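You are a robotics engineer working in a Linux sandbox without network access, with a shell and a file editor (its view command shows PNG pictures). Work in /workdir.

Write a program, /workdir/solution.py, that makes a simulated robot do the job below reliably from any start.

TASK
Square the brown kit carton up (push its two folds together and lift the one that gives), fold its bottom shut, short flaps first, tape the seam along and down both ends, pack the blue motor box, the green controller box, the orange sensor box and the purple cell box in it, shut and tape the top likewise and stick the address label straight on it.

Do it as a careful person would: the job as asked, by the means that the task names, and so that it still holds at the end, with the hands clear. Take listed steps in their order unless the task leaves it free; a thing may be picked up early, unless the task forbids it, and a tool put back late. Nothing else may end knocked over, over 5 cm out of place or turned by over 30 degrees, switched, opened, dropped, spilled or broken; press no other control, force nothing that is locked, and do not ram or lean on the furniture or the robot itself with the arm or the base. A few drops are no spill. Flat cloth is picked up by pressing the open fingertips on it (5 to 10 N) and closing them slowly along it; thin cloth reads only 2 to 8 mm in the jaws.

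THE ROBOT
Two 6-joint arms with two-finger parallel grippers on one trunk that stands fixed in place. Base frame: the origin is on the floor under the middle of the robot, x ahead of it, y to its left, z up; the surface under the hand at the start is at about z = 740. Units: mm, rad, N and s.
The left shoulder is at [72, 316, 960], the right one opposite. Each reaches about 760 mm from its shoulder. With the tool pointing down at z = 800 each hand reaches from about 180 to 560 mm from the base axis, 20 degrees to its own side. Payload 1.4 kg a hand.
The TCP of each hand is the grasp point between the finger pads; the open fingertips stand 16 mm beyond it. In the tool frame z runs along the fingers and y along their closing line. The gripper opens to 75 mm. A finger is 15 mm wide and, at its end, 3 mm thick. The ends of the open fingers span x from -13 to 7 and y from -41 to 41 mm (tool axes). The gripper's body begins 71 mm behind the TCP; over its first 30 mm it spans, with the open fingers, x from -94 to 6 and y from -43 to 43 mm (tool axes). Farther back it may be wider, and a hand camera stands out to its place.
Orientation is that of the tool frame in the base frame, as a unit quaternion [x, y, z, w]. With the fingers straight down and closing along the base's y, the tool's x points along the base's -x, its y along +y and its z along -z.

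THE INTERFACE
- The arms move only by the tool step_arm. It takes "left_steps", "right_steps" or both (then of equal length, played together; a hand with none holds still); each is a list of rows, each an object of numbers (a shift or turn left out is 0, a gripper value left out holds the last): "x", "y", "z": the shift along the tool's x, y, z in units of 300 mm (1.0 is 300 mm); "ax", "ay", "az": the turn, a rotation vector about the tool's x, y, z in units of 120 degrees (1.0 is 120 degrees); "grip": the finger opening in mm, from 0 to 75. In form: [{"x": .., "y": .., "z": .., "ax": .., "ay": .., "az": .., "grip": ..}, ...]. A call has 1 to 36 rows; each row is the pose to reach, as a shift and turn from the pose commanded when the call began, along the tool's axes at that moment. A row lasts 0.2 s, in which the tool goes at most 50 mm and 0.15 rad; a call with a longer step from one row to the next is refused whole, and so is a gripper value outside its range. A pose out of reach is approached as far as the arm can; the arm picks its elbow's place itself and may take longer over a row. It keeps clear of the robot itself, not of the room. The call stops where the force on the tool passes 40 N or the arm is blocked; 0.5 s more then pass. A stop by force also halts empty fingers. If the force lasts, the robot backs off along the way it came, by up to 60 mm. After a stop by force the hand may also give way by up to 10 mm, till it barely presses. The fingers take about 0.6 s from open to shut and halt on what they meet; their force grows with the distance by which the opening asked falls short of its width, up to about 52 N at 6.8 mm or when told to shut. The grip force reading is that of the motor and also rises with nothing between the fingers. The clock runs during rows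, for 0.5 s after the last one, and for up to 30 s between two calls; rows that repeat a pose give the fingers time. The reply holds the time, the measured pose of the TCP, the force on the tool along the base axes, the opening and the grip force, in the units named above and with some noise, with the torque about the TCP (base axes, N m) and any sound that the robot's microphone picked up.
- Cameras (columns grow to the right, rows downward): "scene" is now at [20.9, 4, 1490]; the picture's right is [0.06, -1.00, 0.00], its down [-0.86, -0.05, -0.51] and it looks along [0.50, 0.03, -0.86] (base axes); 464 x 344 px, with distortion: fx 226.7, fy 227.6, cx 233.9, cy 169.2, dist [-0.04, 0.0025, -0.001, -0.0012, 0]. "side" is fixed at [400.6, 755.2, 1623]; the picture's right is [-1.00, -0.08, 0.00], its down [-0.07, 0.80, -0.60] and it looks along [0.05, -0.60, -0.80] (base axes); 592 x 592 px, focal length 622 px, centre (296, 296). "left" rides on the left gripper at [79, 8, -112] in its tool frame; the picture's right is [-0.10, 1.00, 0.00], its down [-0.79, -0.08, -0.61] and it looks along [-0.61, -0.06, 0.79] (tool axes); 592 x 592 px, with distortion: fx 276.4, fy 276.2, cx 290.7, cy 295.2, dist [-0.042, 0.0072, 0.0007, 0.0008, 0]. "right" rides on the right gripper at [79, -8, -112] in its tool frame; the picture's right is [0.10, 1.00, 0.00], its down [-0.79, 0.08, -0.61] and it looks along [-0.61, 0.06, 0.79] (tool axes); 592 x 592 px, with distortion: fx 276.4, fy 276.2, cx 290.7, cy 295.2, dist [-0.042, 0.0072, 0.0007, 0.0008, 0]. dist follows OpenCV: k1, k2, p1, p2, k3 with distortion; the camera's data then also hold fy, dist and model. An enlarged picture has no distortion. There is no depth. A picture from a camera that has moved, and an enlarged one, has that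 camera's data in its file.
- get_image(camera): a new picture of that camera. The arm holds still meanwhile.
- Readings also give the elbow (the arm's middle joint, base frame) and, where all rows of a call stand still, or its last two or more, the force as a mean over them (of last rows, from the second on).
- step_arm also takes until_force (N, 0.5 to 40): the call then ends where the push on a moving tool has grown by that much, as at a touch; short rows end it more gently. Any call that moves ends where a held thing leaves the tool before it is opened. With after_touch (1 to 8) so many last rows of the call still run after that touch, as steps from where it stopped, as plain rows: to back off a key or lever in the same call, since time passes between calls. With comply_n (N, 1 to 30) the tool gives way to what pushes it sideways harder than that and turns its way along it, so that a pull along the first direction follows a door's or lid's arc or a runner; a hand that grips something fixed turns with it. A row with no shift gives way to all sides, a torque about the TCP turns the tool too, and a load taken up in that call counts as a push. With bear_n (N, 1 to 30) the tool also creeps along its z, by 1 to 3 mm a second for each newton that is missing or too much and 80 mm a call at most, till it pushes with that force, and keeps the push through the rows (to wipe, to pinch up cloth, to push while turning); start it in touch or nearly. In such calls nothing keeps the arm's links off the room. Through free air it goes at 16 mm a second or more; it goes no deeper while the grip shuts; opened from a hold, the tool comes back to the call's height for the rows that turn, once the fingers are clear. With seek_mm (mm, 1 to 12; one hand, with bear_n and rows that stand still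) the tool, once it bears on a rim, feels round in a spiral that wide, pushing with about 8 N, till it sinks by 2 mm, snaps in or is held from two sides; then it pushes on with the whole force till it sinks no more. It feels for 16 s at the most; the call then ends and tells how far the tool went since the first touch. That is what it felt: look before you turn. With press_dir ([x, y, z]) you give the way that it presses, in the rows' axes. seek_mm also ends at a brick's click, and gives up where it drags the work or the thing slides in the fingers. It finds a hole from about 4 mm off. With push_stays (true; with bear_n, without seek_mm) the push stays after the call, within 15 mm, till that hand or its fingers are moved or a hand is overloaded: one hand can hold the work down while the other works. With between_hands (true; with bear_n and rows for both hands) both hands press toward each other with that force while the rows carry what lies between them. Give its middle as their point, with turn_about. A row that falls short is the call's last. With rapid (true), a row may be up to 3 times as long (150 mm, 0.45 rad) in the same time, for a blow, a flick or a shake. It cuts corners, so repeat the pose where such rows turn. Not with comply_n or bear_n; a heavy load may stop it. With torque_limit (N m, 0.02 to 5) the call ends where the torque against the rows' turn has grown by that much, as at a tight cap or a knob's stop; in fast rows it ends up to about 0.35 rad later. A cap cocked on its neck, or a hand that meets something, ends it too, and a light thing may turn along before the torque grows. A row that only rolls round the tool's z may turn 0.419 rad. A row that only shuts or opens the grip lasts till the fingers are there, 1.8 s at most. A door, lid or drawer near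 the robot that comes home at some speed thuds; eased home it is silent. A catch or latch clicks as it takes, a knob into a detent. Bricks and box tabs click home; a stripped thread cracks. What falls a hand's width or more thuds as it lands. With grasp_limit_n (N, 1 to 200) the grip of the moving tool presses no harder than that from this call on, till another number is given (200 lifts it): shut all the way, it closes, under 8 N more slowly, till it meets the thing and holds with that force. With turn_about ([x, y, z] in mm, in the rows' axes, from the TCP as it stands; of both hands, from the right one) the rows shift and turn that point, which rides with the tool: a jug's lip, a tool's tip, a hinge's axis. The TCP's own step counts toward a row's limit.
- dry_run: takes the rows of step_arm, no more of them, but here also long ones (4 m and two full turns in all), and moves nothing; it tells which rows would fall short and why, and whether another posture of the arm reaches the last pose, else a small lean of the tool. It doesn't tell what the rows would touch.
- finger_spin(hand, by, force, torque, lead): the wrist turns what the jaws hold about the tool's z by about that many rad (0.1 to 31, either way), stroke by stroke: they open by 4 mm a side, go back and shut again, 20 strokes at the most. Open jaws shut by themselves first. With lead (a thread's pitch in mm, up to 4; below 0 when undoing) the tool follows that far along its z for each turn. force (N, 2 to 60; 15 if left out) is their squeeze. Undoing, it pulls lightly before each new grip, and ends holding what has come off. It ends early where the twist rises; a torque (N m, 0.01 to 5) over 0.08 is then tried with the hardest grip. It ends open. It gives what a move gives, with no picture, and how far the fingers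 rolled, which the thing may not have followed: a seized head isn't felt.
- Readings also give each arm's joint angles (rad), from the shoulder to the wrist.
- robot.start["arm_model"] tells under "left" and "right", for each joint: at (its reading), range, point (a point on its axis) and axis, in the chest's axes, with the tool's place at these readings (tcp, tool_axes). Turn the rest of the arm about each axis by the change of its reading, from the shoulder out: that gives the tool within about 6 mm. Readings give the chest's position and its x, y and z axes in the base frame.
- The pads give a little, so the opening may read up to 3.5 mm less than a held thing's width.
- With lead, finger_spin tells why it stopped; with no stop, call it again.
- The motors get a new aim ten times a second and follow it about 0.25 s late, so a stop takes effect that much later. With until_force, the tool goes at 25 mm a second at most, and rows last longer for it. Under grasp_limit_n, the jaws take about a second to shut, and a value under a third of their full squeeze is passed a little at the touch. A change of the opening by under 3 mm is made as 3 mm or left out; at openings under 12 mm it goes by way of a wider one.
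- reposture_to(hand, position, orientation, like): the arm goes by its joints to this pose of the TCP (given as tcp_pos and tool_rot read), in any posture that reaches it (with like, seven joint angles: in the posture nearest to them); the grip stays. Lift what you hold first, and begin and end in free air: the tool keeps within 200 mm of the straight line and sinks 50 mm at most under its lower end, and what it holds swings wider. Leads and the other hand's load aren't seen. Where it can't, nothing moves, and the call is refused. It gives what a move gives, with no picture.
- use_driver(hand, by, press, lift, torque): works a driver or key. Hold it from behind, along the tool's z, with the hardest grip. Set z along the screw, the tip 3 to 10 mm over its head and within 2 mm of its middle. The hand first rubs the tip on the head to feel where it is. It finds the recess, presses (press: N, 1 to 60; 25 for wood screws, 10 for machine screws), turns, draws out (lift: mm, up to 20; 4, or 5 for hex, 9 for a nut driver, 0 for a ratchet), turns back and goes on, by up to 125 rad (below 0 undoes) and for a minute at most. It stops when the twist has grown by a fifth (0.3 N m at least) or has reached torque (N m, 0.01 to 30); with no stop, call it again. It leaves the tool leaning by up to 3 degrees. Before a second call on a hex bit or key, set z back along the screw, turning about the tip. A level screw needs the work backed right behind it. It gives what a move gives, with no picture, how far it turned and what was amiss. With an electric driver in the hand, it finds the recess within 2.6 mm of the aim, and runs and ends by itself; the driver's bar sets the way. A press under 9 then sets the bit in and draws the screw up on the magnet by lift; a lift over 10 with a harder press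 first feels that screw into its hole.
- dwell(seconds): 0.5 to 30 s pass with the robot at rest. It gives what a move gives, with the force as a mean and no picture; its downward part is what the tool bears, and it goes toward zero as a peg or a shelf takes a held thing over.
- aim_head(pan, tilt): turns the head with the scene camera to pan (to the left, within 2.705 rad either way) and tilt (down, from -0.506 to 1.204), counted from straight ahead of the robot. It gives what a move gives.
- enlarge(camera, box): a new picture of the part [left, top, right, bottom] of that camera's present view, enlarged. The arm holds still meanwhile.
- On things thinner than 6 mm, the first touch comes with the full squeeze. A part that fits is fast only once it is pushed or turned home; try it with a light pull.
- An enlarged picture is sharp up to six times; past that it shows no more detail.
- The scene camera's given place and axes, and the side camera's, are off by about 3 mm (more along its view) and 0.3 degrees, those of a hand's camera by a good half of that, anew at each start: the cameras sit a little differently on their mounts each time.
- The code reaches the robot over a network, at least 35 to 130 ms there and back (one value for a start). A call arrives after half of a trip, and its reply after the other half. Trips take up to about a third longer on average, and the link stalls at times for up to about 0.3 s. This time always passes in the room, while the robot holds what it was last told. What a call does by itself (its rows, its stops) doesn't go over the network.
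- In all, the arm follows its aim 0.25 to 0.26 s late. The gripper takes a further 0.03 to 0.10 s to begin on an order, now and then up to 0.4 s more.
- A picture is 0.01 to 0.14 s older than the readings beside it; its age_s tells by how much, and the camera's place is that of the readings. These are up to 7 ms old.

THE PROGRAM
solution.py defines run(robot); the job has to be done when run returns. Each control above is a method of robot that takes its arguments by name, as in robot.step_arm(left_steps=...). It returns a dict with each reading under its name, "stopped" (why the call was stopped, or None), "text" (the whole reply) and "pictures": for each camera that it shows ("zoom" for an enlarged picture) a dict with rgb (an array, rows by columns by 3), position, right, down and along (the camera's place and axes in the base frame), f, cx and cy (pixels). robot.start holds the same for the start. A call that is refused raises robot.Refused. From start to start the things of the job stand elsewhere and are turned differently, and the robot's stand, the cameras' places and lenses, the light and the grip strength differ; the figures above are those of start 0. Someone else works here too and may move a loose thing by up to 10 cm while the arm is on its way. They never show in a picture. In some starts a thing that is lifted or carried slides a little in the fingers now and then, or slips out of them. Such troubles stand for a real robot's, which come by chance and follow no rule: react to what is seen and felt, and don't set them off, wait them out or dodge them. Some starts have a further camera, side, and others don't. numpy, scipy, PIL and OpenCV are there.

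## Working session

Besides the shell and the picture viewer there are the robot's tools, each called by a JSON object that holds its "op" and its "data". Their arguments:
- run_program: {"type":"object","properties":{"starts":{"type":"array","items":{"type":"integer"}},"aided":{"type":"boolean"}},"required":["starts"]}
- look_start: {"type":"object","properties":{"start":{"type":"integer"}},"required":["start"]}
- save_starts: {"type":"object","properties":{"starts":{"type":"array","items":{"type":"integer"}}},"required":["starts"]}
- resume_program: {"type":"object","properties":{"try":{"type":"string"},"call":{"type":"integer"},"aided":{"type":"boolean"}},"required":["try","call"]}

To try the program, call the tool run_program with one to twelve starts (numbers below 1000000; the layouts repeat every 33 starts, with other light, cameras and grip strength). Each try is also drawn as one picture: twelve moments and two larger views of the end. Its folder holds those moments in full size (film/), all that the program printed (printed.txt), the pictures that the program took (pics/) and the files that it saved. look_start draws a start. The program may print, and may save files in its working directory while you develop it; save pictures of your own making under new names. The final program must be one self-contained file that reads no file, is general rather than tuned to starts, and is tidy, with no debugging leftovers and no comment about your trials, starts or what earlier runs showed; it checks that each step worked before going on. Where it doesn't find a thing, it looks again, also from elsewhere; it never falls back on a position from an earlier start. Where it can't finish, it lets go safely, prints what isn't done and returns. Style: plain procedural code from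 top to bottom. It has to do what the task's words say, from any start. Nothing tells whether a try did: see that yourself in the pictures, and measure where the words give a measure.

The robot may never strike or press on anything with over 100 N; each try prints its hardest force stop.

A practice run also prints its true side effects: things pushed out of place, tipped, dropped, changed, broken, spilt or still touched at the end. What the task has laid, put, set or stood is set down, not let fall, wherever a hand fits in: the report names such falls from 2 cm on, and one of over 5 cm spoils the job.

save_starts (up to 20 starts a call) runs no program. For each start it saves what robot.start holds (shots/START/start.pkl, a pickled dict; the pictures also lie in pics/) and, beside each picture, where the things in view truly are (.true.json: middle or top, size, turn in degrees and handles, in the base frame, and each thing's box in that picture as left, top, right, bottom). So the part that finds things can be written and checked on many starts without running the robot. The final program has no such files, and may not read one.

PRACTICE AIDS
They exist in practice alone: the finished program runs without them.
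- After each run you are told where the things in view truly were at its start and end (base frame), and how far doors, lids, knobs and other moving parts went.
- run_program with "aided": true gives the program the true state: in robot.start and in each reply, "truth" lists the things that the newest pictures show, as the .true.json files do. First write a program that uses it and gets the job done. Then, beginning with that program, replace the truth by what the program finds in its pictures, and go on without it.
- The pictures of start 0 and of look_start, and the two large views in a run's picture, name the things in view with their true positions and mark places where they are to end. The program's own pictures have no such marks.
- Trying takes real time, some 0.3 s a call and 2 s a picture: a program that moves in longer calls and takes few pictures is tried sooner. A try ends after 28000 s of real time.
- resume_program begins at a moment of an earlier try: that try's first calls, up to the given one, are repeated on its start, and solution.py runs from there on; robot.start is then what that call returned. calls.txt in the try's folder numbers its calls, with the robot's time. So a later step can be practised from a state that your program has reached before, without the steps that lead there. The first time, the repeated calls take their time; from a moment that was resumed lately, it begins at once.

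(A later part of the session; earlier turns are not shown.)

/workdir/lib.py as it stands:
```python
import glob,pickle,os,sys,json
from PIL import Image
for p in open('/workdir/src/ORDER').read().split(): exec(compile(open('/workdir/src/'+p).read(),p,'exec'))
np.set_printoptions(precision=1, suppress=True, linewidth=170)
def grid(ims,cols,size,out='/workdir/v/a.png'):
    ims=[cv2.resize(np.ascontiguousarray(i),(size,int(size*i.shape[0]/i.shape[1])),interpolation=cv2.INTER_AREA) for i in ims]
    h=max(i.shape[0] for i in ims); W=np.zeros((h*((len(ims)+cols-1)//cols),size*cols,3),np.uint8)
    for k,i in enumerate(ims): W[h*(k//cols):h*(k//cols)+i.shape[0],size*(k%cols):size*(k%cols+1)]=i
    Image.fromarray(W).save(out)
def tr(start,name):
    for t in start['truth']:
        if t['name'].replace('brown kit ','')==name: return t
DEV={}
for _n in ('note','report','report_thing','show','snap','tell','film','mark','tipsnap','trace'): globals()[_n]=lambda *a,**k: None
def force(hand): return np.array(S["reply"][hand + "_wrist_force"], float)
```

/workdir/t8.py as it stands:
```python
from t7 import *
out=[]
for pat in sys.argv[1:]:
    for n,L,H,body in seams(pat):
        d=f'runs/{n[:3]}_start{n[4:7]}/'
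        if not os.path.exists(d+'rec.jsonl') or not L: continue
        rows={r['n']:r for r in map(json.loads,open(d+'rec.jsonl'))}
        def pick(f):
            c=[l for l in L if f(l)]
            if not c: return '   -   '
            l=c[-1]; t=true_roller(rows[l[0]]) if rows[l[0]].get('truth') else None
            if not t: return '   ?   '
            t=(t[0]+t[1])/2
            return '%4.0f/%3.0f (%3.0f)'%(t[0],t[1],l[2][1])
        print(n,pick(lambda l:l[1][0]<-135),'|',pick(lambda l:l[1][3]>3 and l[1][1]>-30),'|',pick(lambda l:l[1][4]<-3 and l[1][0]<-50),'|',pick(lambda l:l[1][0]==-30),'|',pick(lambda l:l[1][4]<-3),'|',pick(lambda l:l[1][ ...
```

{"op": "run_program", "data": {"starts": [342,343,344,345,346,347,348,349,350,351,352,353], "aided": true}}

```text
start 342: the program ran to its end; ended at 725 s after 457 calls; force stops 0; side effects: none; picture: runs/107_start342/film.png
truly, at the start (base frame, mm): brown kit carton middle [479.0, 34.0, 742.0], turned -90.0 degrees; blue motor box middle [431.0, 501.0, 762.0], turned -42.0 degrees; brown kit carton inside top [435.0, 34.0, 818.0], turned -90.0 degrees; green controller box middle [499.0, 429.0, 759.0], turned -49.0 degrees; orange sensor box middle [354.0, 425.0, 760.0], turned -51.0 degrees; purple cell box middle [424.0, 353.0, 759.0], turned -40.0 degrees; address label middle [529.0, -450.0, 815.0], turned -90.0 degrees; red tape gun middle [476.0, -295.0, 769.0], turned 0.0 degrees; brown kit carton left bottom flap middle [394.0, 69.0, 748.0], turned to 0.0 degrees (shut 90.0, open 0.0); label feeder middle [555.0, -450.0, 777.0], turned -90.0 degrees; order board middle [425.0, 425.0, 744.0], turned -45.0 degrees; brown kit carton right bottom flap middle [394.0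, -151.0, 744.0], turned to -0.0 degrees (shut 90.0, open 0.0); brown kit carton front bottom flap middle [390.0, 34.0, 742.0], turned to 0.0 degrees (shut 90.0, open 0.0); brown kit carton left wall middle [479.0, 69.0, 748.0], turned to 2.0 degrees (shut 90.0, open 0.0); brown kit carton back bottom flap middle [390.0, -116.0, 751.0], turned to 0.0 degrees (shut 90.0, open 0.0); brown kit carton right wall middle [479.0, -151.0, 744.0], turned to 2.0 degrees (shut 90.0, open 0.0)
truly, at the end (base frame, mm): brown kit carton middle [354.0, 75.0, 792.0], turned 29.0 degrees; blue motor box middle [422.0, 74.0, 761.0], turned 117.0 degrees; green controller box middle [341.0, 30.0, 758.0], turned 119.0 degrees; orange sensor box middle [443.0, 15.0, 759.0], turned 119.0 degrees; purple cell box middle [380.0, -24.0, 757.0], turned 119.0 degrees; address label middle [404.0, -17.0, 845.0], turned -62.0 degrees; order board middle [425.0, 425.0, 744.0], turned -45.0 degrees; label feeder middle [555.0, -450.0, 777.0], turned -90.0 degrees; red tape gun middle [473.0, -293.0, 769.0], turned 2.0 degrees
truly, parts that move: brown kit carton left bottom flap turns from 90 (shut) to 0 (open) degrees: 0 at the start, 0 to 156.9 on the way, 89.7 at the end; brown kit carton right bottom flap turns from 90 (shut) to 0 (open) degrees: -0 at the start, -0 to 155.8 on the way, 89.7 at the end; brown kit carton front bottom flap turns from 90 (shut) to 0 (open) degrees: 0 at the start, -0.5 to 90.5 on the way, 90 at the end; brown kit carton left wall turns from 90 (shut) to 0 (open) degrees: 2 at the start, 2 to 135 on the way, 87.4 at the end; brown kit carton back bottom flap turns from 90 (shut) to 0 (open) degrees: 0 at the start, 0 to 90.4 on the way, 90 at the end; brown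 kit carton right wall turns from 90 (shut) to 0 (open) degrees: 2 at the start, 2 to 135 on the way, 87.4 at the end; brown kit carton back wall turns from 90 (shut) to 0 (open) degrees: 178 at the start, 45 to 178 on the way, 92.6 at the end; brown kit carton back top flap turns from 90 (shut) to 0 (open) degrees: 0 at the start, -0.6 to 90.4 on the way, 90.3 at the end

start 343: the program ran to its end; ended at 793 s after 480 calls; force stops 0; side effects: none; picture: runs/107_start343/film.png
truly, at the start (base frame, mm): brown kit carton middle [379.0, -16.0, 742.0], turned -90.0 degrees; blue motor box middle [437.0, 346.0, 762.0], turned -109.0 degrees; brown kit carton inside top [335.0, -16.0, 818.0], turned -90.0 degrees; green controller box middle [396.0, 254.0, 759.0], turned -116.0 degrees; orange sensor box middle [336.0, 386.0, 760.0], turned -118.0 degrees; purple cell box middle [297.0, 294.0, 759.0], turned -107.0 degrees; address label middle [429.0, -500.0, 815.0], turned -90.0 degrees; order board middle [364.0, 321.0, 744.0], turned -112.0 degrees; brown kit carton back bottom flap middle [290.0, -166.0, 751.0], turned to 0.0 degrees (shut 90.0, open 0.0); brown kit carton front bottom flap middle [290.0, -16.0, 742.0], turned to 0.0 degrees (shut 90.0, open 0.0); brown kit carton left bottom flap middle [294.0, 19.0, 748.0], turned to 0.0 degrees (shut 90.0, open 0.0); brown kit carton back wall middle [379.0, -166.0, 751.0], turned to 178.0 degrees (shut 90.0, open 0.0); brown kit carton left wall middle [379.0, 19.0, 748.0], turned to 2.0 degrees (shut 90.0, open 0.0); brown kit carton back top flap middle [468.0, -166.0, 751.0], turned to 0.0 degrees (shut 90.0, open 0.0); brown kit carton front top flap middle [468.0, -16.0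, 742.0], turned to 0.0 degrees (shut 90.0, open 0.0); brown kit carton left top flap middle [464.0, 19.0, 748.0], turned to 0.0 degrees (shut 90.0, open 0.0)
truly, at the end (base frame, mm): brown kit carton middle [380.0, 84.0, 792.0], turned 29.0 degrees; blue motor box middle [444.0, 85.0, 761.0], turned 118.0 degrees; orange sensor box middle [470.0, 25.0, 759.0], turned 119.0 degrees; purple cell box middle [407.0, -13.0, 757.0], turned 119.0 degrees; address label middle [428.0, -4.0, 845.0], turned -63.0 degrees; label feeder middle [455.0, -500.0, 777.0], turned -90.0 degrees; red tape gun middle [378.0, -345.0, 769.0], turned 0.0 degrees; order board middle [364.0, 321.0, 744.0], turned -112.0 degrees
truly, parts that move: brown kit carton back bottom flap turns from 90 (shut) to 0 (open) degrees: 0 at the start, -4.7 to 90.4 on the way, 90 at the end; brown kit carton front bottom flap turns from 90 (shut) to 0 (open) degrees: 0 at the start, -4.2 to 90.6 on the way, 90 at the end; brown kit carton left bottom flap turns from 90 (shut) to 0 (open) degrees: 0 at the start, 0 to 159.6 on the way, 89.7 at the end; brown kit carton back wall turns from 90 (shut) to 0 (open) degrees: 178 at the start, 45 to 178 on the way, 92.6 at the end; brown kit carton left wall turns from 90 (shut) to 0 (open) degrees: 2 at the start, 2 to 135 on the way, 87.4 at the end; brown kit carton back top flap turns from 90 (shut) to 0 (open) degrees: 0 at the start, -1.3 to 90.4 on the way, 90.3 at the end; brown kit carton front top flap turns from 90 (shut) to 0 (open) degrees: 0 at the start, -0.2 to 90.4 on the way, 90 at the end; brown kit carton left top flap turns from 90 (shut) to 0 (open) degrees: 0 at the start, 0 to 155.2 on the way, 93.9 at the end

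start 344: the program ran to its end; ended at 724 s after 465 calls; force stops 0; side effects: none; picture: runs/107_start344/film.png
truly, at the start (base frame, mm): brown kit carton middle [416.0, 8.0, 742.0], turned -70.0 degrees; blue motor box middle [510.0, 293.0, 762.0], turned -178.0 degrees; brown kit carton inside top [375.0, -8.0, 818.0], turned -70.0 degrees; green controller box middle [410.0, 298.0, 759.0], turned 175.0 degrees; orange sensor box middle [511.0, 401.0, 760.0], turned 173.0 degrees; purple cell box middle [412.0, 405.0, 759.0], turned -176.0 degrees; address label middle [514.0, -506.0, 815.0], turned -95.0 degrees; brown kit carton left bottom flap middle [325.0, 11.0, 748.0], turned to 0.0 degrees (shut 90.0, open 0.0); brown kit carton front bottom flap middle [333.0, -23.0, 742.0], turned to 0.0 degrees (shut 90.0, open 0.0); brown kit carton back bottom flap middle [385.0, -164.0, 751.0], turned to 0.0 degrees (shut 90.0, open 0.0); brown kit carton left wall middle [404.0, 41.0, 748.0], turned to 2.0 degrees (shut 90.0, open 0.0); brown kit carton right bottom flap middle [401.0, -195.0, 744.0], turned to -0.0 degrees (shut 90.0, open 0.0); order board middle [461.0, 352.0, 744.0], turned 179.0 degrees; brown kit carton back wall middle [468.0, -133.0, 751.0], turned to 178.0 degrees (shut 90.0, open 0.0); brown kit carton right wall middle [481.0, -166.0, 744.0], turned to 2.0 degrees (shut 90.0, open 0.0); brown kit carton left top flap middle [484.0, 70.0, 748.0], turned to 0.0 degrees (shut 90.0, open 0.0)
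truly, at the end (base frame, mm): brown kit carton middle [388.0, 91.0, 792.0], turned 23.0 degrees; green controller box middle [369.0, 46.0, 758.0], turned -68.0 degrees; purple cell box middle [409.0, -9.0, 757.0], turned 114.0 degrees; address label middle [433.0, -1.0, 845.0], turned -68.0 degrees; order board middle [461.0, 352.0, 744.0], turned 179.0 degrees; red tape gun middle [470.0, -366.0, 769.0], turned 2.0 degrees; label feeder middle [540.0, -508.0, 777.0], turned -95.0 degrees
truly, parts that move: brown kit carton left bottom flap turns from 90 (shut) to 0 (open) degrees: 0 at the start, 0 to 152.9 on the way, 89.7 at the end; brown kit carton front bottom flap turns from 90 (shut) to 0 (open) degrees: 0 at the start, -0.5 to 90.5 on the way, 90 at the end; brown kit carton back bottom flap turns from 90 (shut) to 0 (open) degrees: 0 at the start, 0 to 90.4 on the way, 90 at the end; brown kit carton left wall turns from 90 (shut) to 0 (open) degrees: 2 at the start, 2 to 135 on the way, 87.4 at the end; brown kit carton right bottom flap turns from 90 (shut) to 0 (open) degrees: -0 at the start, -0 to 154.2 on the way, 89.7 at the end; brown kit carton back wall turns from 90 (shut) to 0 (open) degrees: 178 at the start, 45 to 178 on the way, 92.6 at the end; brown kit carton right wall turns from 90 (shut) to 0 (open) degrees: 2 at the start, 2 to 135 on the way, 87.4 at the end; brown kit carton left top flap turns from 90 (shut) to 0 (open) degrees: 0 at the start, 0 to 153.2 on the way, 92.6 at the end

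start 345: the program ran to its end; ended at 744 s after 470 calls; force stops 0; side effects: none; picture: runs/107_start345/film.png
truly, at the start (base frame, mm): brown kit carton middle [427.0, 20.0, 742.0], turned -64.0 degrees; blue motor box middle [473.0, 348.0, 762.0], turned -76.0 degrees; brown kit carton inside top [386.0, 1.0, 818.0], turned -64.0 degrees; green controller box middle [489.0, 250.0, 759.0], turned -83.0 degrees; orange sensor box middle [367.0, 328.0, 760.0], turned -85.0 degrees; purple cell box middle [384.0, 229.0, 759.0], turned -74.0 degrees; address label middle [502.0, -494.0, 815.0], turned -88.0 degrees; brown kit carton back bottom flap middle [412.0, -153.0, 751.0], turned to 0.0 degrees (shut 90.0, open 0.0); brown kit carton front bottom flap middle [347.0, -18.0, 742.0], turned to 0.0 degrees (shut 90.0, open 0.0); brown kit carton left bottom flap middle [335.0, 15.0, 748.0], turned to 0.0 degrees (shut 90.0, open 0.0); brown kit carton back wall middle [492.0, -115.0, 751.0], turned to 178.0 degrees (shut 90.0, open 0.0); brown kit carton left wall middle [411.0, 52.0, 748.0], turned to 2.0 degrees (shut 90.0, open 0.0); brown kit carton back top flap middle [572.0, -76.0, 751.0], turned to 0.0 degrees (shut 90.0, open 0.0); brown kit carton front top flap middle [507.0, 59.0, 742.0], turned to 0.0 degrees (shut 90.0, open 0.0); brown kit carton left top flap middle [488.0, 89.0, 748.0], turned to 0.0 degrees (shut 90.0, open 0.0); red tape gun middle [499.0, -343.0, 769.0], turned 4.0 degrees
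truly, at the end (base frame, mm): brown kit carton middle [371.0, 77.0, 792.0], turned 29.0 degrees; blue motor box middle [439.0, 77.0, 761.0], turned 116.0 degrees; green controller box middle [356.0, 31.0, 758.0], turned 118.0 degrees; orange sensor box middle [461.0, 17.0, 759.0], turned 118.0 degrees; purple cell box middle [396.0, -22.0, 757.0], turned 119.0 degrees; address label middle [419.0, -13.0, 845.0], turned -62.0 degrees; order board middle [425.0, 288.0, 744.0], turned -79.0 degrees; label feeder middle [528.0, -493.0, 777.0], turned -88.0 degrees; red tape gun middle [495.0, -341.0, 769.0], turned 5.0 degrees
truly, parts that move: brown kit carton back bottom flap turns from 90 (shut) to 0 (open) degrees: 0 at the start, 0 to 90.4 on the way, 90 at the end; brown kit carton front bottom flap turns from 90 (shut) to 0 (open) degrees: 0 at the start, -0.3 to 90.4 on the way, 90 at the end; brown kit carton left bottom flap turns from 90 (shut) to 0 (open) degrees: 0 at the start, 0 to 153.7 on the way, 89.7 at the end; brown kit carton back wall turns from 90 (shut) to 0 (open) degrees: 178 at the start, 45 to 178 on the way, 92.6 at the end; brown kit carton left wall turns from 90 (shut) to 0 (open) degrees: 2 at the start, 2 to 135 on the way, 87.4 at the end; brown kit carton back top flap turns from 90 (shut) to 0 (open) degrees: 0 at the start, -0.7 to 90.4 on the way, 90.3 at the end; brown kit carton front top flap turns from 90 (shut) to 0 (open) degrees: 0 at the start, 0 to 90.4 on the way, 90.3 at the end; brown kit carton left top flap turns from 90 (shut) to 0 (open) degrees: 0 at the start, 0 to 154.6 on the way, 93.5 at the end

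start 346: the program ran to its end; ended at 819 s after 524 calls; force stops 0; side effects: none; picture: runs/107_start346/film.png
truly, at the start (base frame, mm): brown kit carton middle [478.0, 100.0, 742.0], turned -96.0 degrees; blue motor box middle [393.0, 402.0, 762.0], turned 33.0 degrees; brown kit carton inside top [434.0, 105.0, 818.0], turned -96.0 degrees; green controller box middle [482.0, 449.0, 759.0], turned 26.0 degrees; orange sensor box middle [447.0, 308.0, 760.0], turned 24.0 degrees; purple cell box middle [535.0, 356.0, 759.0], turned 35.0 degrees; address label middle [589.0, -398.0, 815.0], turned -107.0 degrees; brown kit carton back bottom flap middle [374.0, -39.0, 751.0], turned to 0.0 degrees (shut 90.0, open 0.0); brown kit carton back wall middle [462.0, -49.0, 751.0], turned to 178.0 degrees (shut 90.0, open 0.0); brown kit carton front bottom flap middle [390.0, 110.0, 742.0], turned to 0.0 degrees (shut 90.0, open 0.0); brown kit carton left bottom flap middle [398.0, 144.0, 748.0], turned to 0.0 degrees (shut 90.0, open 0.0); brown kit carton back top flap middle [550.0, -59.0, 751.0], turned to 0.0 degrees (shut 90.0, open 0.0); brown kit carton left wall middle [482.0, 135.0, 748.0], turned to 2.0 degrees (shut 90.0, open 0.0); order board middle [466.0, 377.0, 744.0], turned 30.0 degrees; brown kit carton front top flap middle [567.0, 90.0, 742.0], turned to 0.0 degrees (shut 90.0, open 0.0); red tape gun middle [551.0, -238.0, 769.0], turned -6.0 degrees
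truly, at the end (base frame, mm): brown kit carton middle [417.0, 103.0, 792.0], turned 24.0 degrees; blue motor box middle [483.0, 98.0, 761.0], turned -66.0 degrees; green controller box middle [402.0, 60.0, 758.0], turned -65.0 degrees; orange sensor box middle [503.0, 37.0, 759.0], turned -66.0 degrees; purple cell box middle [434.0, 2.0, 757.0], turned -65.0 degrees; address label middle [464.0, 7.0, 845.0], turned -67.0 degrees; order board middle [466.0, 377.0, 744.0], turned 30.0 degrees
truly, parts that move: brown kit carton back bottom flap turns from 90 (shut) to 0 (open) degrees: 0 at the start, 0 to 90.4 on the way, 90 at the end; brown kit carton back wall turns from 90 (shut) to 0 (open) degrees: 178 at the start, 45 to 178 on the way, 92.5 at the end; brown kit carton front bottom flap turns from 90 (shut) to 0 (open) degrees: 0 at the start, -0.5 to 90.4 on the way, 90 at the end; brown kit carton left bottom flap turns from 90 (shut) to 0 (open) degrees: 0 at the start, 0 to 153.7 on the way, 89.7 at the end; brown kit carton back top flap turns from 90 (shut) to 0 (open) degrees: 0 at the start, -1 to 90.4 on the way, 90.3 at the end; brown kit carton left wall turns from 90 (shut) to 0 (open) degrees: 2 at the start, 2 to 135 on the way, 87.5 at the end; brown kit carton front top flap turns from 90 (shut) to 0 (open) degrees: 0 at the start, 0 to 90.4 on the way, 90.3 at the end; brown kit carton left top flap turns from 90 (shut) to 0 (open) degrees: 0 at the start, 0 to 156 on the way, 94.4 at the end

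start 347: the program ran to its end; ended at 727 s after 472 calls; force stops 0; side effects: none; picture: runs/107_start347/film.png
truly, at the start (base frame, mm): brown kit carton middle [366.0, 82.0, 742.0], turned -86.0 degrees; blue motor box middle [480.0, 340.0, 762.0], turned -139.0 degrees; brown kit carton inside top [321.0, 79.0, 818.0], turned -86.0 degrees; green controller box middle [400.0, 281.0, 759.0], turned -146.0 degrees; orange sensor box middle [413.0, 425.0, 760.0], turned -148.0 degrees; purple cell box middle [334.0, 365.0, 759.0], turned -137.0 degrees; address label middle [443.0, -389.0, 815.0], turned -102.0 degrees; brown kit carton back bottom flap middle [288.0, -73.0, 751.0], turned to 0.0 degrees (shut 90.0, open 0.0); brown kit carton front bottom flap middle [277.0, 76.0, 742.0], turned to 0.0 degrees (shut 90.0, open 0.0); brown kit carton back wall middle [376.0, -67.0, 751.0], turned to 178.0 degrees (shut 90.0, open 0.0); brown kit carton left bottom flap middle [279.0, 112.0, 748.0], turned to 0.0 degrees (shut 90.0, open 0.0); brown kit carton left wall middle [363.0, 118.0, 748.0], turned to 2.0 degrees (shut 90.0, open 0.0); brown kit carton back top flap middle [465.0, -61.0, 751.0], turned to 0.0 degrees (shut 90.0, open 0.0); order board middle [405.0, 355.0, 744.0], turned -142.0 degrees; brown kit carton front top flap middle [454.0, 89.0, 742.0], turned to 0.0 degrees (shut 90.0, open 0.0); brown kit carton left top flap middle [448.0, 123.0, 748.0], turned to 0.0 degrees (shut 90.0, open 0.0)
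truly, at the end (base frame, mm): brown kit carton middle [395.0, 94.0, 792.0], turned 28.0 degrees; blue motor box middle [464.0, 99.0, 761.0], turned 119.0 degrees; brown kit carton inside top [432.0, 26.0, 748.0], turned 28.0 degrees; green controller box middle [379.0, 49.0, 758.0], turned 118.0 degrees; orange sensor box middle [484.0, 33.0, 759.0], turned 118.0 degrees; purple cell box middle [419.0, -5.0, 757.0], turned 118.0 degrees; address label middle [445.0, 4.0, 845.0], turned -63.0 degrees; order board middle [405.0, 355.0, 744.0], turned -142.0 degrees; label feeder middle [468.0, -395.0, 777.0], turned -102.0 degrees; red tape gun middle [421.0, -236.0, 769.0], turned 0.0 degrees
truly, parts that move: brown kit carton back bottom flap turns from 90 (shut) to 0 (open) degrees: 0 at the start, 0 to 90.5 on the way, 90 at the end; brown kit carton front bottom flap turns from 90 (shut) to 0 (open) degrees: 0 at the start, -0.1 to 90.6 on the way, 90 at the end; brown kit carton back wall turns from 90 (shut) to 0 (open) degrees: 178 at the start, 45 to 178 on the way, 92.6 at the end; brown kit carton left bottom flap turns from 90 (shut) to 0 (open) degrees: 0 at the start, 0 to 157 on the way, 89.7 at the end; brown kit carton left wall turns from 90 (shut) to 0 (open) degrees: 2 at the start, 2 to 135 on the way, 87.4 at the end; brown kit carton back top flap turns from 90 (shut) to 0 (open) degrees: 0 at the start, -1.7 to 90.4 on the way, 90.3 at the end; brown kit carton front top flap turns from 90 (shut) to 0 (open) degrees: 0 at the start, 0 to 90.4 on the way, 90.2 at the end; brown kit carton left top flap turns from 90 (shut) to 0 (open) degrees: 0 at the start, 0 to 157.3 on the way, 95.2 at the end

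start 348: the program ran to its end; ended at 791 s after 507 calls; force stops 0; side effects: none; picture: runs/107_start348/film.png
truly, at the start (base frame, mm): brown kit carton middle [487.0, -46.0, 742.0], turned -69.0 degrees; blue motor box middle [427.0, 300.0, 762.0], turned 34.0 degrees; brown kit carton inside top [445.0, -62.0, 818.0], turned -69.0 degrees; green controller box middle [515.0, 349.0, 759.0], turned 27.0 degrees; orange sensor box middle [483.0, 208.0, 760.0], turned 25.0 degrees; purple cell box middle [570.0, 257.0, 759.0], turned 36.0 degrees; address label middle [522.0, -543.0, 815.0], turned -102.0 degrees; brown kit carton front bottom flap middle [403.0, -78.0, 742.0], turned to 0.0 degrees (shut 90.0, open 0.0); brown kit carton left bottom flap middle [395.0, -43.0, 748.0], turned to 0.0 degrees (shut 90.0, open 0.0); brown kit carton back bottom flap middle [456.0, -218.0, 751.0], turned to 0.0 degrees (shut 90.0, open 0.0); brown kit carton right bottom flap middle [472.0, -249.0, 744.0], turned to -0.0 degrees (shut 90.0, open 0.0); brown kit carton left wall middle [474.0, -13.0, 748.0], turned to 2.0 degrees (shut 90.0, open 0.0); brown kit carton back wall middle [539.0, -187.0, 751.0], turned to 178.0 degrees (shut 90.0, open 0.0); brown kit carton right wall middle [552.0, -220.0, 744.0], turned to 2.0 degrees (shut 90.0, open 0.0); brown kit carton left top flap middle [554.0, 16.0, 748.0], turned to 0.0 degrees (shut 90.0, open 0.0); brown kit carton front top flap middle [570.0, -15.0, 742.0], turned to 0.0 degrees (shut 90.0, open 0.0)
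truly, at the end (base frame, mm): brown kit carton middle [394.0, 35.0, 792.0], turned 28.0 degrees; brown kit carton inside top [431.0, -32.0, 748.0], turned 28.0 degrees; green controller box middle [382.0, -6.0, 758.0], turned -62.0 degrees; purple cell box middle [424.0, -57.0, 757.0], turned -61.0 degrees; address label middle [442.0, -55.0, 845.0], turned -63.0 degrees; label feeder middle [548.0, -548.0, 777.0], turned -101.0 degrees; red tape gun middle [510.0, -392.0, 769.0], turned 1.0 degrees
truly, parts that move: brown kit carton front bottom flap turns from 90 (shut) to 0 (open) degrees: 0 at the start, 0 to 90.6 on the way, 90 at the end; brown kit carton left bottom flap turns from 90 (shut) to 0 (open) degrees: 0 at the start, 0 to 163.3 on the way, 89.7 at the end; brown kit carton back bottom flap turns from 90 (shut) to 0 (open) degrees: 0 at the start, 0 to 90.5 on the way, 90 at the end; brown kit carton right bottom flap turns from 90 (shut) to 0 (open) degrees: -0 at the start, -0 to 161.1 on the way, 89.7 at the end; brown kit carton left wall turns from 90 (shut) to 0 (open) degrees: 2 at the start, 2 to 135 on the way, 87.4 at the end; brown kit carton back wall turns from 90 (shut) to 0 (open) degrees: 178 at the start, 45 to 178 on the way, 92.6 at the end; brown kit carton right wall turns from 90 (shut) to 0 (open) degrees: 2 at the start, 2 to 135 on the way, 87.4 at the end; brown kit carton left top flap turns from 90 (shut) to 0 (open) degrees: 0 at the start, 0 to 157.7 on the way, 95.5 at the end

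start 349: the program ran to its end; ended at 747 s after 467 calls; force stops 1, the hardest at 40 N; side effects: none; picture: runs/107_start349/film.png
truly, at the start (base frame, mm): brown kit carton middle [529.0, 34.0, 742.0], turned -90.0 degrees; blue motor box middle [447.0, 220.0, 762.0], turned 120.0 degrees; brown kit carton inside top [485.0, 34.0, 818.0], turned -90.0 degrees; green controller box middle [404.0, 311.0, 759.0], turned 113.0 degrees; orange sensor box middle [543.0, 269.0, 760.0], turned 111.0 degrees; purple cell box middle [500.0, 359.0, 759.0], turned 122.0 degrees; address label middle [598.0, -442.0, 815.0], turned -109.0 degrees; brown kit carton back bottom flap middle [440.0, -116.0, 751.0], turned to 0.0 degrees (shut 90.0, open 0.0); order board middle [476.0, 291.0, 744.0], turned 117.0 degrees; brown kit carton right bottom flap middle [444.0, -151.0, 744.0], turned to -0.0 degrees (shut 90.0, open 0.0); brown kit carton left bottom flap middle [444.0, 69.0, 748.0], turned to 0.0 degrees (shut 90.0, open 0.0); brown kit carton front bottom flap middle [440.0, 34.0, 742.0], turned to 0.0 degrees (shut 90.0, open 0.0); brown kit carton back wall middle [529.0, -116.0, 751.0], turned to 178.0 degrees (shut 90.0, open 0.0); brown kit carton left wall middle [529.0, 69.0, 748.0], turned to 2.0 degrees (shut 90.0, open 0.0); red tape gun middle [516.0, -289.0, 769.0], turned -3.0 degrees; brown kit carton left top flap middle [614.0, 69.0, 748.0], turned to 0.0 degrees (shut 90.0, open 0.0)
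truly, at the end (base frame, mm): brown kit carton middle [388.0, 89.0, 792.0], turned 28.0 degrees; blue motor box middle [452.0, 87.0, 761.0], turned -61.0 degrees; brown kit carton inside top [423.0, 20.0, 748.0], turned 28.0 degrees; green controller box middle [367.0, 43.0, 758.0], turned -63.0 degrees; purple cell box middle [410.0, -12.0, 758.0], turned -63.0 degrees; address label middle [432.0, -8.0, 845.0], turned -63.0 degrees; order board middle [476.0, 291.0, 744.0], turned 117.0 degrees
truly, parts that move: brown kit carton back bottom flap turns from 90 (shut) to 0 (open) degrees: 0 at the start, 0 to 90.5 on the way, 90 at the end; brown kit carton right bottom flap turns from 90 (shut) to 0 (open) degrees: -0 at the start, -0 to 156.8 on the way, 89.7 at the end; brown kit carton left bottom flap turns from 90 (shut) to 0 (open) degrees: 0 at the start, 0 to 158.6 on the way, 89.7 at the end; brown kit carton front bottom flap turns from 90 (shut) to 0 (open) degrees: 0 at the start, 0 to 90.6 on the way, 90 at the end; brown kit carton back wall turns from 90 (shut) to 0 (open) degrees: 178 at the start, 45 to 178 on the way, 92.6 at the end; brown kit carton left wall turns from 90 (shut) to 0 (open) degrees: 2 at the start, 2 to 135 on the way, 87.4 at the end; brown kit carton left top flap turns from 90 (shut) to 0 (open) degrees: 0 at the start, 0 to 155.7 on the way, 94.3 at the end; brown kit carton right top flap turns from 90 (shut) to 0 (open) degrees: -0 at the start, -0 to 146 on the way, 90 at the end

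start 350: the program ran to its end; ended at 756 s after 482 calls; force stops 0; side effects: none; picture: runs/107_start350/film.png
truly, at the start (base frame, mm): brown kit carton middle [313.0, -15.0, 742.0], turned -66.0 degrees; blue motor box middle [287.0, 326.0, 762.0], turned 9.0 degrees; brown kit carton inside top [272.0, -33.0, 818.0], turned -66.0 degrees; green controller box middle [387.0, 333.0, 759.0], turned 2.0 degrees; orange sensor box middle [298.0, 218.0, 760.0], turned 0.0 degrees; purple cell box middle [398.0, 226.0, 759.0], turned 11.0 degrees; address label middle [466.0, -490.0, 815.0], turned -93.0 degrees; brown kit carton left bottom flap middle [221.0, -18.0, 748.0], turned to 0.0 degrees (shut 90.0, open 0.0); brown kit carton front bottom flap middle [232.0, -51.0, 742.0], turned to 0.0 degrees (shut 90.0, open 0.0); brown kit carton left wall middle [298.0, 17.0, 748.0], turned to 2.0 degrees (shut 90.0, open 0.0); order board middle [343.0, 273.0, 744.0], turned 6.0 degrees; brown kit carton back bottom flap middle [293.0, -188.0, 751.0], turned to 0.0 degrees (shut 90.0, open 0.0); brown kit carton back wall middle [374.0, -151.0, 751.0], turned to 178.0 degrees (shut 90.0, open 0.0); brown kit carton left top flap middle [376.0, 52.0, 748.0], turned to 0.0 degrees (shut 90.0, open 0.0); brown kit carton front top flap middle [394.0, 22.0, 742.0], turned to 0.0 degrees (shut 90.0, open 0.0); brown kit carton back top flap middle [455.0, -115.0, 751.0], turned to 0.0 degrees (shut 90.0, open 0.0)
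truly, at the end (base frame, mm): brown kit carton middle [369.0, 73.0, 792.0], turned 29.0 degrees; blue motor box middle [439.0, 71.0, 761.0], turned -61.0 degrees; brown kit carton inside top [406.0, 6.0, 748.0], turned 29.0 degrees; green controller box middle [358.0, 29.0, 758.0], turned -61.0 degrees; orange sensor box middle [460.0, 15.0, 759.0], turned 119.0 degrees; purple cell box middle [401.0, -22.0, 757.0], turned -60.0 degrees; address label middle [424.0, -17.0, 845.0], turned -62.0 degrees; red tape gun middle [360.0, -348.0, 769.0], turned 1.0 degrees; order board middle [343.0, 273.0, 744.0], turned 6.0 degrees; label feeder middle [492.0, -492.0, 777.0], turned -93.0 degrees
truly, parts that move: brown kit carton left bottom flap turns from 90 (shut) to 0 (open) degrees: 0 at the start, 0 to 157.7 on the way, 89.7 at the end; brown kit carton front bottom flap turns from 90 (shut) to 0 (open) degrees: 0 at the start, -1.5 to 90.5 on the way, 90 at the end; brown kit carton left wall turns from 90 (shut) to 0 (open) degrees: 2 at the start, 2 to 135 on the way, 87.4 at the end; brown kit carton back bottom flap turns from 90 (shut) to 0 (open) degrees: 0 at the start, -1.5 to 90.4 on the way, 90 at the end; brown kit carton back wall turns from 90 (shut) to 0 (open) degrees: 178 at the start, 45 to 178 on the way, 92.6 at the end; brown kit carton left top flap turns from 90 (shut) to 0 (open) degrees: 0 at the start, 0 to 159.1 on the way, 96.3 at the end; brown kit carton front top flap turns from 90 (shut) to 0 (open) degrees: 0 at the start, 0 to 90.5 on the way, 90.1 at the end; brown kit carton back top flap turns from 90 (shut) to 0 (open) degrees: 0 at the start, -0.7 to 90.4 on the way, 90.3 at the end

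start 351: the program ran to its end; ended at 888 s after 545 calls; force stops 0; side effects: none; picture: runs/107_start351/film.png
truly, at the start (base frame, mm): brown kit carton middle [391.0, 0.0, 742.0], turned -95.0 degrees; blue motor box middle [391.0, 288.0, 762.0], turned -171.0 degrees; brown kit carton inside top [347.0, 4.0, 818.0], turned -95.0 degrees; green controller box middle [292.0, 280.0, 759.0], turned -178.0 degrees; orange sensor box middle [380.0, 395.0, 760.0], turned -180.0 degrees; purple cell box middle [280.0, 387.0, 759.0], turned -169.0 degrees; address label middle [428.0, -495.0, 815.0], turned -88.0 degrees; order board middle [336.0, 340.0, 744.0], turned -174.0 degrees; brown kit carton back bottom flap middle [289.0, -141.0, 751.0], turned to 0.0 degrees (shut 90.0, open 0.0); brown kit carton front bottom flap middle [303.0, 8.0, 742.0], turned to 0.0 degrees (shut 90.0, open 0.0); brown kit carton left bottom flap middle [310.0, 43.0, 748.0], turned to 0.0 degrees (shut 90.0, open 0.0); brown kit carton back wall middle [377.0, -149.0, 751.0], turned to 178.0 degrees (shut 90.0, open 0.0); brown kit carton left wall middle [394.0, 35.0, 748.0], turned to 2.0 degrees (shut 90.0, open 0.0); brown kit carton back top flap middle [466.0, -157.0, 751.0], turned to 0.0 degrees (shut 90.0, open 0.0); brown kit carton left top flap middle [479.0, 27.0, 748.0], turned to 0.0 degrees (shut 90.0, open 0.0); brown kit carton front top flap middle [480.0, -8.0, 742.0], turned to 0.0 degrees (shut 90.0, open 0.0)
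truly, at the end (base frame, mm): brown kit carton middle [409.0, 102.0, 792.0], turned 29.0 degrees; blue motor box middle [473.0, 101.0, 761.0], turned 120.0 degrees; green controller box middle [392.0, 58.0, 758.0], turned 119.0 degrees; orange sensor box middle [497.0, 42.0, 759.0], turned 119.0 degrees; purple cell box middle [436.0, 2.0, 757.0], turned 119.0 degrees; address label middle [466.0, 17.0, 846.0], turned -63.0 degrees; order board middle [336.0, 340.0, 744.0], turned -174.0 degrees; label feeder middle [454.0, -494.0, 777.0], turned -88.0 degrees; red tape gun middle [439.0, -339.0, 769.0], turned 1.0 degrees
truly, parts that move: brown kit carton back bottom flap turns from 90 (shut) to 0 (open) degrees: 0 at the start, -2.2 to 90.4 on the way, 90 at the end; brown kit carton front bottom flap turns from 90 (shut) to 0 (open) degrees: 0 at the start, -2.2 to 90.6 on the way, 90 at the end; brown kit carton left bottom flap turns from 90 (shut) to 0 (open) degrees: 0 at the start, 0 to 158.3 on the way, 89.7 at the end; brown kit carton back wall turns from 90 (shut) to 0 (open) degrees: 178 at the start, 45 to 178 on the way, 92.6 at the end; brown kit carton left wall turns from 90 (shut) to 0 (open) degrees: 2 at the start, 2 to 135 on the way, 87.4 at the end; brown kit carton back top flap turns from 90 (shut) to 0 (open) degrees: 0 at the start, -0.4 to 90.4 on the way, 90.3 at the end; brown kit carton left top flap turns from 90 (shut) to 0 (open) degrees: 0 at the start, 0 to 159.7 on the way, 96.8 at the end; brown kit carton front top flap turns from 90 (shut) to 0 (open) degrees: 0 at the start, -1.1 to 90.5 on the way, 89.6 at the end

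start 352: the program ran to its end; ended at 830 s after 520 calls; force stops 1, the hardest at 40 N; side effects: none; picture: runs/107_start352/film.png
truly, at the start (base frame, mm): blue motor box middle [462.0, 490.0, 762.0], turned -17.0 degrees; brown kit carton inside top [444.0, 156.0, 818.0], turned -87.0 degrees; green controller box middle [555.0, 453.0, 759.0], turned -24.0 degrees; orange sensor box middle [425.0, 389.0, 760.0], turned -26.0 degrees; purple cell box middle [519.0, 353.0, 759.0], turned -15.0 degrees; address label middle [581.0, -411.0, 815.0], turned -81.0 degrees; brown kit carton back bottom flap middle [409.0, 3.0, 751.0], turned to 0.0 degrees (shut 90.0, open 0.0); brown kit carton front bottom flap middle [400.0, 153.0, 742.0], turned to 0.0 degrees (shut 90.0, open 0.0); brown kit carton back wall middle [498.0, 9.0, 751.0], turned to 178.0 degrees (shut 90.0, open 0.0); brown kit carton left bottom flap middle [402.0, 188.0, 748.0], turned to 0.0 degrees (shut 90.0, open 0.0); brown kit carton left wall middle [487.0, 193.0, 748.0], turned to 2.0 degrees (shut 90.0, open 0.0); brown kit carton back top flap middle [587.0, 14.0, 751.0], turned to 0.0 degrees (shut 90.0, open 0.0); red tape gun middle [528.0, -198.0, 769.0], turned 10.0 degrees; brown kit carton front top flap middle [578.0, 163.0, 742.0], turned to 0.0 degrees (shut 90.0, open 0.0); brown kit carton left top flap middle [572.0, 198.0, 748.0], turned to 0.0 degrees (shut 90.0, open 0.0); order board middle [489.0, 419.0, 744.0], turned -20.0 degrees
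truly, at the end (base frame, mm): brown kit carton middle [442.0, 120.0, 792.0], turned 25.0 degrees; blue motor box middle [509.0, 115.0, 761.0], turned 114.0 degrees; green controller box middle [426.0, 81.0, 758.0], turned 115.0 degrees; orange sensor box middle [524.0, 51.0, 759.0], turned 116.0 degrees; purple cell box middle [460.0, 18.0, 758.0], turned 115.0 degrees; address label middle [489.0, 25.0, 845.0], turned -65.0 degrees; order board middle [489.0, 419.0, 744.0], turned -20.0 degrees
truly, parts that move: brown kit carton back bottom flap turns from 90 (shut) to 0 (open) degrees: 0 at the start, 0 to 90.5 on the way, 90 at the end; brown kit carton front bottom flap turns from 90 (shut) to 0 (open) degrees: 0 at the start, 0 to 90.7 on the way, 90 at the end; brown kit carton back wall turns from 90 (shut) to 0 (open) degrees: 178 at the start, 45.8 to 178 on the way, 92.6 at the end; brown kit carton left bottom flap turns from 90 (shut) to 0 (open) degrees: 0 at the start, 0 to 159.5 on the way, 89.7 at the end; brown kit carton left wall turns from 90 (shut) to 0 (open) degrees: 2 at the start, 2 to 134.2 on the way, 87.4 at the end; brown kit carton back top flap turns from 90 (shut) to 0 (open) degrees: 0 at the start, -1.5 to 90.4 on the way, 90.3 at the end; brown kit carton front top flap turns from 90 (shut) to 0 (open) degrees: 0 at the start, -0.1 to 90.5 on the way, 89.7 at the end; brown kit carton left top flap turns from 90 (shut) to 0 (open) degrees: 0 at the start, 0 to 162.4 on the way, 98.3 at the end

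start 353: the program ran to its end; ended at 752 s after 485 calls; force stops 0; side effects: none; picture: runs/107_start353/film.png
truly, at the start (base frame, mm): brown kit carton middle [397.0, -29.0, 742.0], turned -89.0 degrees; blue motor box middle [378.0, 352.0, 762.0], turned -16.0 degrees; brown kit carton inside top [352.0, -30.0, 818.0], turned -89.0 degrees; green controller box middle [471.0, 316.0, 759.0], turned -23.0 degrees; orange sensor box middle [342.0, 250.0, 760.0], turned -25.0 degrees; purple cell box middle [436.0, 215.0, 759.0], turned -14.0 degrees; address label middle [515.0, -541.0, 815.0], turned -90.0 degrees; brown kit carton back bottom flap middle [312.0, -181.0, 751.0], turned to 0.0 degrees (shut 90.0, open 0.0); brown kit carton back wall middle [401.0, -179.0, 751.0], turned to 178.0 degrees (shut 90.0, open 0.0); brown kit carton front bottom flap middle [308.0, -31.0, 742.0], turned to 0.0 degrees (shut 90.0, open 0.0); brown kit carton left bottom flap middle [311.0, 4.0, 748.0], turned to 0.0 degrees (shut 90.0, open 0.0); brown kit carton left wall middle [396.0, 6.0, 748.0], turned to 2.0 degrees (shut 90.0, open 0.0); brown kit carton back top flap middle [489.0, -177.0, 751.0], turned to 0.0 degrees (shut 90.0, open 0.0); brown kit carton front top flap middle [486.0, -27.0, 742.0], turned to 0.0 degrees (shut 90.0, open 0.0); brown kit carton left top flap middle [481.0, 8.0, 748.0], turned to 0.0 degrees (shut 90.0, open 0.0); order board middle [406.0, 281.0, 744.0], turned -19.0 degrees
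truly, at the end (base frame, mm): brown kit carton middle [372.0, 50.0, 792.0], turned 28.0 degrees; blue motor box middle [443.0, 49.0, 761.0], turned -62.0 degrees; green controller box middle [361.0, 6.0, 758.0], turned 119.0 degrees; purple cell box middle [401.0, -46.0, 757.0], turned -62.0 degrees; address label middle [425.0, -39.0, 846.0], turned -63.0 degrees; red tape gun middle [413.0, -391.0, 769.0], turned -5.0 degrees; order board middle [406.0, 281.0, 744.0], turned -19.0 degrees; label feeder middle [541.0, -541.0, 777.0], turned -90.0 degrees
truly, parts that move: brown kit carton back bottom flap turns from 90 (shut) to 0 (open) degrees: 0 at the start, 0 to 90.4 on the way, 90 at the end; brown kit carton back wall turns from 90 (shut) to 0 (open) degrees: 178 at the start, 45 to 178 on the way, 92.5 at the end; brown kit carton front bottom flap turns from 90 (shut) to 0 (open) degrees: 0 at the start, 0 to 90.5 on the way, 90 at the end; brown kit carton left bottom flap turns from 90 (shut) to 0 (open) degrees: 0 at the start, 0 to 158.2 on the way, 89.7 at the end; brown kit carton left wall turns from 90 (shut) to 0 (open) degrees: 2 at the start, 2 to 135 on the way, 87.5 at the end; brown kit carton back top flap turns from 90 (shut) to 0 (open) degrees: 0 at the start, -0.4 to 90.4 on the way, 90.3 at the end; brown kit carton front top flap turns from 90 (shut) to 0 (open) degrees: 0 at the start, 0 to 90.4 on the way, 89.5 at the end; brown kit carton left top flap turns from 90 (shut) to 0 (open) degrees: 0 at the start, 0 to 153.6 on the way, 92.9 at the end
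```

```bash
cd /workdir; for d in runs/107_start*; do echo -n "${d: -3}: "; grep -h "WHOLE\|I have to stop\|STOPPED" $d/out.txt | cut -c1-60 | tr '\n' ';'; tail -1 $d/out.txt | cut -c1-80; done; python3 t3.py 107 | cut -c1-170; python3 t8.py 107
```

```text
342: WHOLE True;WHOLE True;The carton is packed, taped and labelled.
343: WHOLE True;WHOLE True;The carton is packed, taped and labelled.
344: WHOLE True;WHOLE True;The carton is packed, taped and labelled.
345: WHOLE True;STOPPED stopped in row 8 (right hand): the arm was blocked; ;WHOLE True;The carton is packed, taped and labelled.
346: WHOLE True;WHOLE False;WHOLE True;The carton is packed, taped and labelled.
347: WHOLE True;WHOLE True;The carton is packed, taped and labelled.
348: WHOLE True;WHOLE True;The carton is packed, taped and labelled.
349: WHOLE True;WHOLE True;The carton is packed, taped and labelled.
350: WHOLE True;WHOLE True;The carton is packed, taped and labelled.
351: WHOLE True;WHOLE False;WHOLE True;The carton is packed, taped and labelled.
352: WHOLE True;WHOLE True;The carton is packed, taped and labelled.
353: WHOLE True;WHOLE True;The carton is packed, taped and labelled.
107_342_-1 top [102.9  -3.5  10.6] off [136.6 -13.3]    wall [120.4 -13.3] 51.0 hand [-0.2  0.  -2.3] cut 42.0  
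107_342_ 1 top [101.7  -3.6  13.8] off [138.7 -15.4]    wall [122.8 -15.7] 51.0 hand [ 0.3  0.  -2.5] cut 42.0  
107_343_-1 top [99.2  1.5  8.6] off [138.3 -13.1]    wall [120.5 -13.9] 51.0 hand [ 1.5  0.1 -4. ] cut 42.0  
107_343_ 1 top [94.9  3.3 11.2] off [137.9 -18.7]    wall [117.2 -17.7] 51.0 hand [ 5.  -0.4 -5. ] cut 39.0  
107_344_-1 top [98.8  1.7  9. ] off [137.3 -16.5]    wall [120.3 -15.2] 51.0 hand [ 0.4 -0.5 -5. ] cut 42.0  
107_344_ 1 top [96.1  1.9 13.2] off [137.9 -18.4]    wall [119.6 -18.2] 51.0 hand [ 0.4 -0.2 -3.2] cut 42.0  
107_345_-1 top [97.9  4.7  9.7] off [137.6 -14.2]    wall [116.5 -15.3] 52.0 hand [-0.1  0.2 -2.9] cut 43.0  
107_345_ 1 top [99.1  0.2 13.2] off [138.  -14.1]    wall [118.4 -17. ] 51.0 hand [ 0.   0.5 -4.1] cut 42.0 STOP 
107_346_-1 top [95.6  3.8 11.2] off [138.6 -15.9]    wall [116.2 -14.9] 52.0 hand [ 0.5 -0.5 -4. ] cut 43.0  
107_346_ 1 top [95.1  1.6 13.3] off [139.6 -15.3]    wall [113.7 -15.1] 52.0 hand [ 0.6  0.1 -3.1] cut 40.0  EARLY [[125.5 -49. ]]
107_346_ 1 top [97.5  2.2 12.2] off [140.  -14.7]    wall [114.  -13.9] 52.0 hand [ 0.5  0.  -3.7] cut 40.0  
107_347_-1 top [102.5  -0.3   9. ] off [138.3 -14.2]    wall [120.6 -15.3] 51.0 hand [ 0.9 -0.3 -1.7] cut 42.0  
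107_347_ 1 top [101.6   0.6  11.3] off [138.4 -15.8]    wall [118.9 -16.6] 51.0 hand [ 0.2  0.3 -2.5] cut 39.0  
107_348_-1 top [94.9  7.3  8.7] off [136.5 -19.6] r  wall [121.2 -13.4] 51.0 hand [ 1.6  1.1 -2.9] cut 42.0  
107_348_ 1 top [96.6  5.1 10.3] off [135.2 -18.9]    wall [117.9 -13.6] 52.0 hand [ 2.1  0.8 -2.2] cut 43.0  
107_349_-1 top [98.3  0.7  9.7] off [138.  -14.7]    wall [118.7 -13.4] 51.0 hand [ 1.  -0.6 -8.5] cut 42.0  
107_349_ 1 top [99.2  1.  11.3] off [136.9 -15.3]    wall [119.5 -14.3] 51.0 hand [ 0.9 -0.5 -7.7] cut 43.0  
107_350_-1 top [105.5  -1.8   9. ] off [140.8 -13.2]    wall [122.5 -12.1] 51.0 hand [ 0.1  1.4 -1. ] cut 41.0  
107_350_ 1 top [95.4  2.7 11.7] off [135.8 -17.5]    wall [123.6 -17.4] 51.0 hand [ 0.4  0.1 -3.2] cut 42.0  
107_351_-1 top [95.2  2.8  9.9] off [135.7 -15.9]    wall [125.4 -17. ] 50.0 hand [ 3.3 -0.5 -3.2] cut 41.0  
107_351_ 1 top [97.4  1.5 11.7] off [143.6 -19.5]    wall [122.8 -16.1] 51.0 hand [ 5.2  1.7 -2.9] cut 39.0  EARLY [[-125.5  -13. ]]
107_351_ 1 top [101.3  -0.4  10.6] off [142.  -14.8]    wall [122.5 -16. ] 51.0 hand [ 6.3 -1.6 -4.8] cut 38.0  
107_352_-1 top [100.5   2.2   8.7] off [140.2 -16.1]    wall [120.9 -15.9] 51.0 hand [ 2.1  2.4 -3.9] cut 42.0  
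107_352_ 1 top [97.   5.   8.9] off [139.4 -14.5]    wall [117.8 -13.7] 52.0 hand [ 4.  -2.5 -4.8] cut 39.0  
107_353_-1 top [99.   3.3  7.7] off [138.4 -15. ]    wall [120.  -14.7] 51.0 hand [ 0.7 -0.5 -8. ] cut 42.0  
107_353_ 1 top [97.9  3.4 11. ] off [141.7 -22.9]    wall [117.9 -16.1] 51.0 hand [ 9.6 -5.4 -7.1] cut 39.0  
107_342_-1 -137/ -2 ( -4) | -124/  0 ( -1) |  -88/  1 ( -1) |  -28/  0 ( -2) |  108/ -2 ( -4) |  127/ -1 ( -3) |  127/ -0 ( -2)
107_342_ 1 -138/ -3 ( -4) | -124/ -2 ( -3) |  -90/  3 (  1) |    ?    |    ?    |  127/  3 ( -2) |  126/  5 (  1)
107_343_-1 -139/  0 ( -5) | -125/  4 ( -1) |  -88/  7 (  3) |  -34/  4 ( -0) |  102/  2 (  2) |  127/ -2 ( -2) |  126/ -2 ( -0)
107_343_ 1 -139/ -1 ( -5) | -125/  0 ( -4) |  -93/  1 ( -2) |    ?    |    ?    |  127/  6 (  5) |  126/  8 (  6)
107_344_-1 -144/-11 ( -5) | -126/ -6 ( -0) |  -91/ -7 (  1) |  -34/ -5 ( -1) |  101/ -3 (  2) |  126/ -6 ( -0) |  126/ -4 (  0)
107_344_ 1 -142/ -7 ( -6) | -125/ -5 ( -3) |  -91/ -2 (  0) |    ?    |    ?    |  127/  1 (  3) |  126/  5 (  5)
107_345_-1 -143/ -9 ( -6) | -125/ -4 ( -2) |  -85/ -4 ( -0) |  -23/  2 (  3) |  104/  3 (  5) |  128/ -3 (  2) |  128/ -1 (  2)
107_345_ 1 -146/-10 ( -7) | -126/ -6 ( -6) |  -86/ -1 (  2) |    ?    |    ?    |  126/  1 (  1) |  127/  3 (  3)
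107_346_-1 -145/ -6 ( -3) | -125/ -6 ( -5) |  -84/ -2 ( -1) |  -28/ -0 ( -0) |  101/  3 (  4) |  126/ -1 (  2) |  126/  1 (  3)
107_346_ 1 -141/ -7 ( -6) | -124/ -4 ( -6) |  -85/ -0 ( -0) |    ?    |    ?    |  126/  6 (  4) |  126/ 12 (  8)
107_346_ 1 -141/ -8 ( -6) | -125/ -8 ( -7) |  -84/ -0 (  1) |    ?    |    ?    |  126/  4 (  5) |  126/  9 (  7)
107_347_-1 -138/ -5 ( -4) | -125/  0 ( -0) |  -91/  1 (  1) |  -31/  1 ( -2) |  106/  1 ( -0) |  127/ -2 ( -2) |  128/  3 (  3)
107_347_ 1 -136/ -1 ( -4) | -124/  3 ( -2) |  -91/  5 (  1) |    ?    |    ?    |  126/  7 (  1) |  126/  9 (  3)
107_348_-1 -144/ -4 ( -5) | -125/ -2 ( -3) |  -92/ -1 ( -1) |  -34/  3 ( -0) |   96/  9 (  7) |  127/  2 (  0) |  126/  1 ( -1)
107_348_ 1 -143/ -4 ( -6) | -125/ -0 ( -4) |  -86/  4 (  3) |    ?    |    ?    |    ?    |    ?   
107_349_-1 -140/ -5 ( -4) | -125/ -4 ( -3) |  -87/  2 (  1) |  -33/  0 ( -0) |  102/  2 (  1) |  126/ -4 ( -2) |  126/ -1 (  0)
107_349_ 1 -138/ -1 ( -4) | -126/ -1 ( -6) |  -90/  5 (  2) |    ?    |    ?    |    ?    |    ?   
107_350_-1 -140/  1 ( -4) | -123/  6 (  2) |  -94/  6 (  0) |  -34/  6 ( -2) |  108/  4 ( -2) |  127/  1 ( -5) |  128/  2 ( -3)
107_350_ 1 -141/  5 ( -2) | -124/  4 ( -2) |  -93/  9 (  2) |    ?    |    ?    |  127/  2 ( -1) |  127/  4 (  2)
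107_351_-1 -142/  0 ( -3) | -125/  2 ( -3) |  -90/  6 (  3) |  -31/  6 ( -3) |   94/  7 (  3) |  128/ -3 ( -4) |  128/ -3 ( -4)
107_351_ 1 -141/  4 ( -4) | -126/  4 ( -7) |  -95/  6 ( -3) |    ?    |    ?    |  127/ -2 ( -2) |  128/  0 (  1)
107_351_ 1 -147/ -1 ( -5) | -125/  1 ( -4) |  -91/  5 (  1) |    ?    |    ?    |  127/ -4 ( -2) |  127/ -3 (  0)
107_352_-1 -142/ -5 ( -5) | -124/  1 ( -1) |  -87/  2 (  2) |  -32/  3 (  1) |  104/  5 (  2) |  128/ -3 ( -1) |  129/ -0 (  1)
107_352_ 1 -140/ -4 ( -5) | -125/ -3 ( -5) |  -90/  1 (  0) |    ?    |    ?    |  126/  1 (  2) |  126/  4 (  4)
107_353_-1 -142/  1 ( -4) | -125/  4 ( -2) |  -91/  6 ( -3) |  -37/  8 ( -0) |  103/ 11 (  3) |  127/  4 ( -2) |  128/  5 ( -2)
107_353_ 1 -142/  4 ( -4) | -125/  3 ( -6) |  -93/  3 ( -4) |    ?    |    ?    |  126/  3 (  2) |  125/  8 (  7)
```

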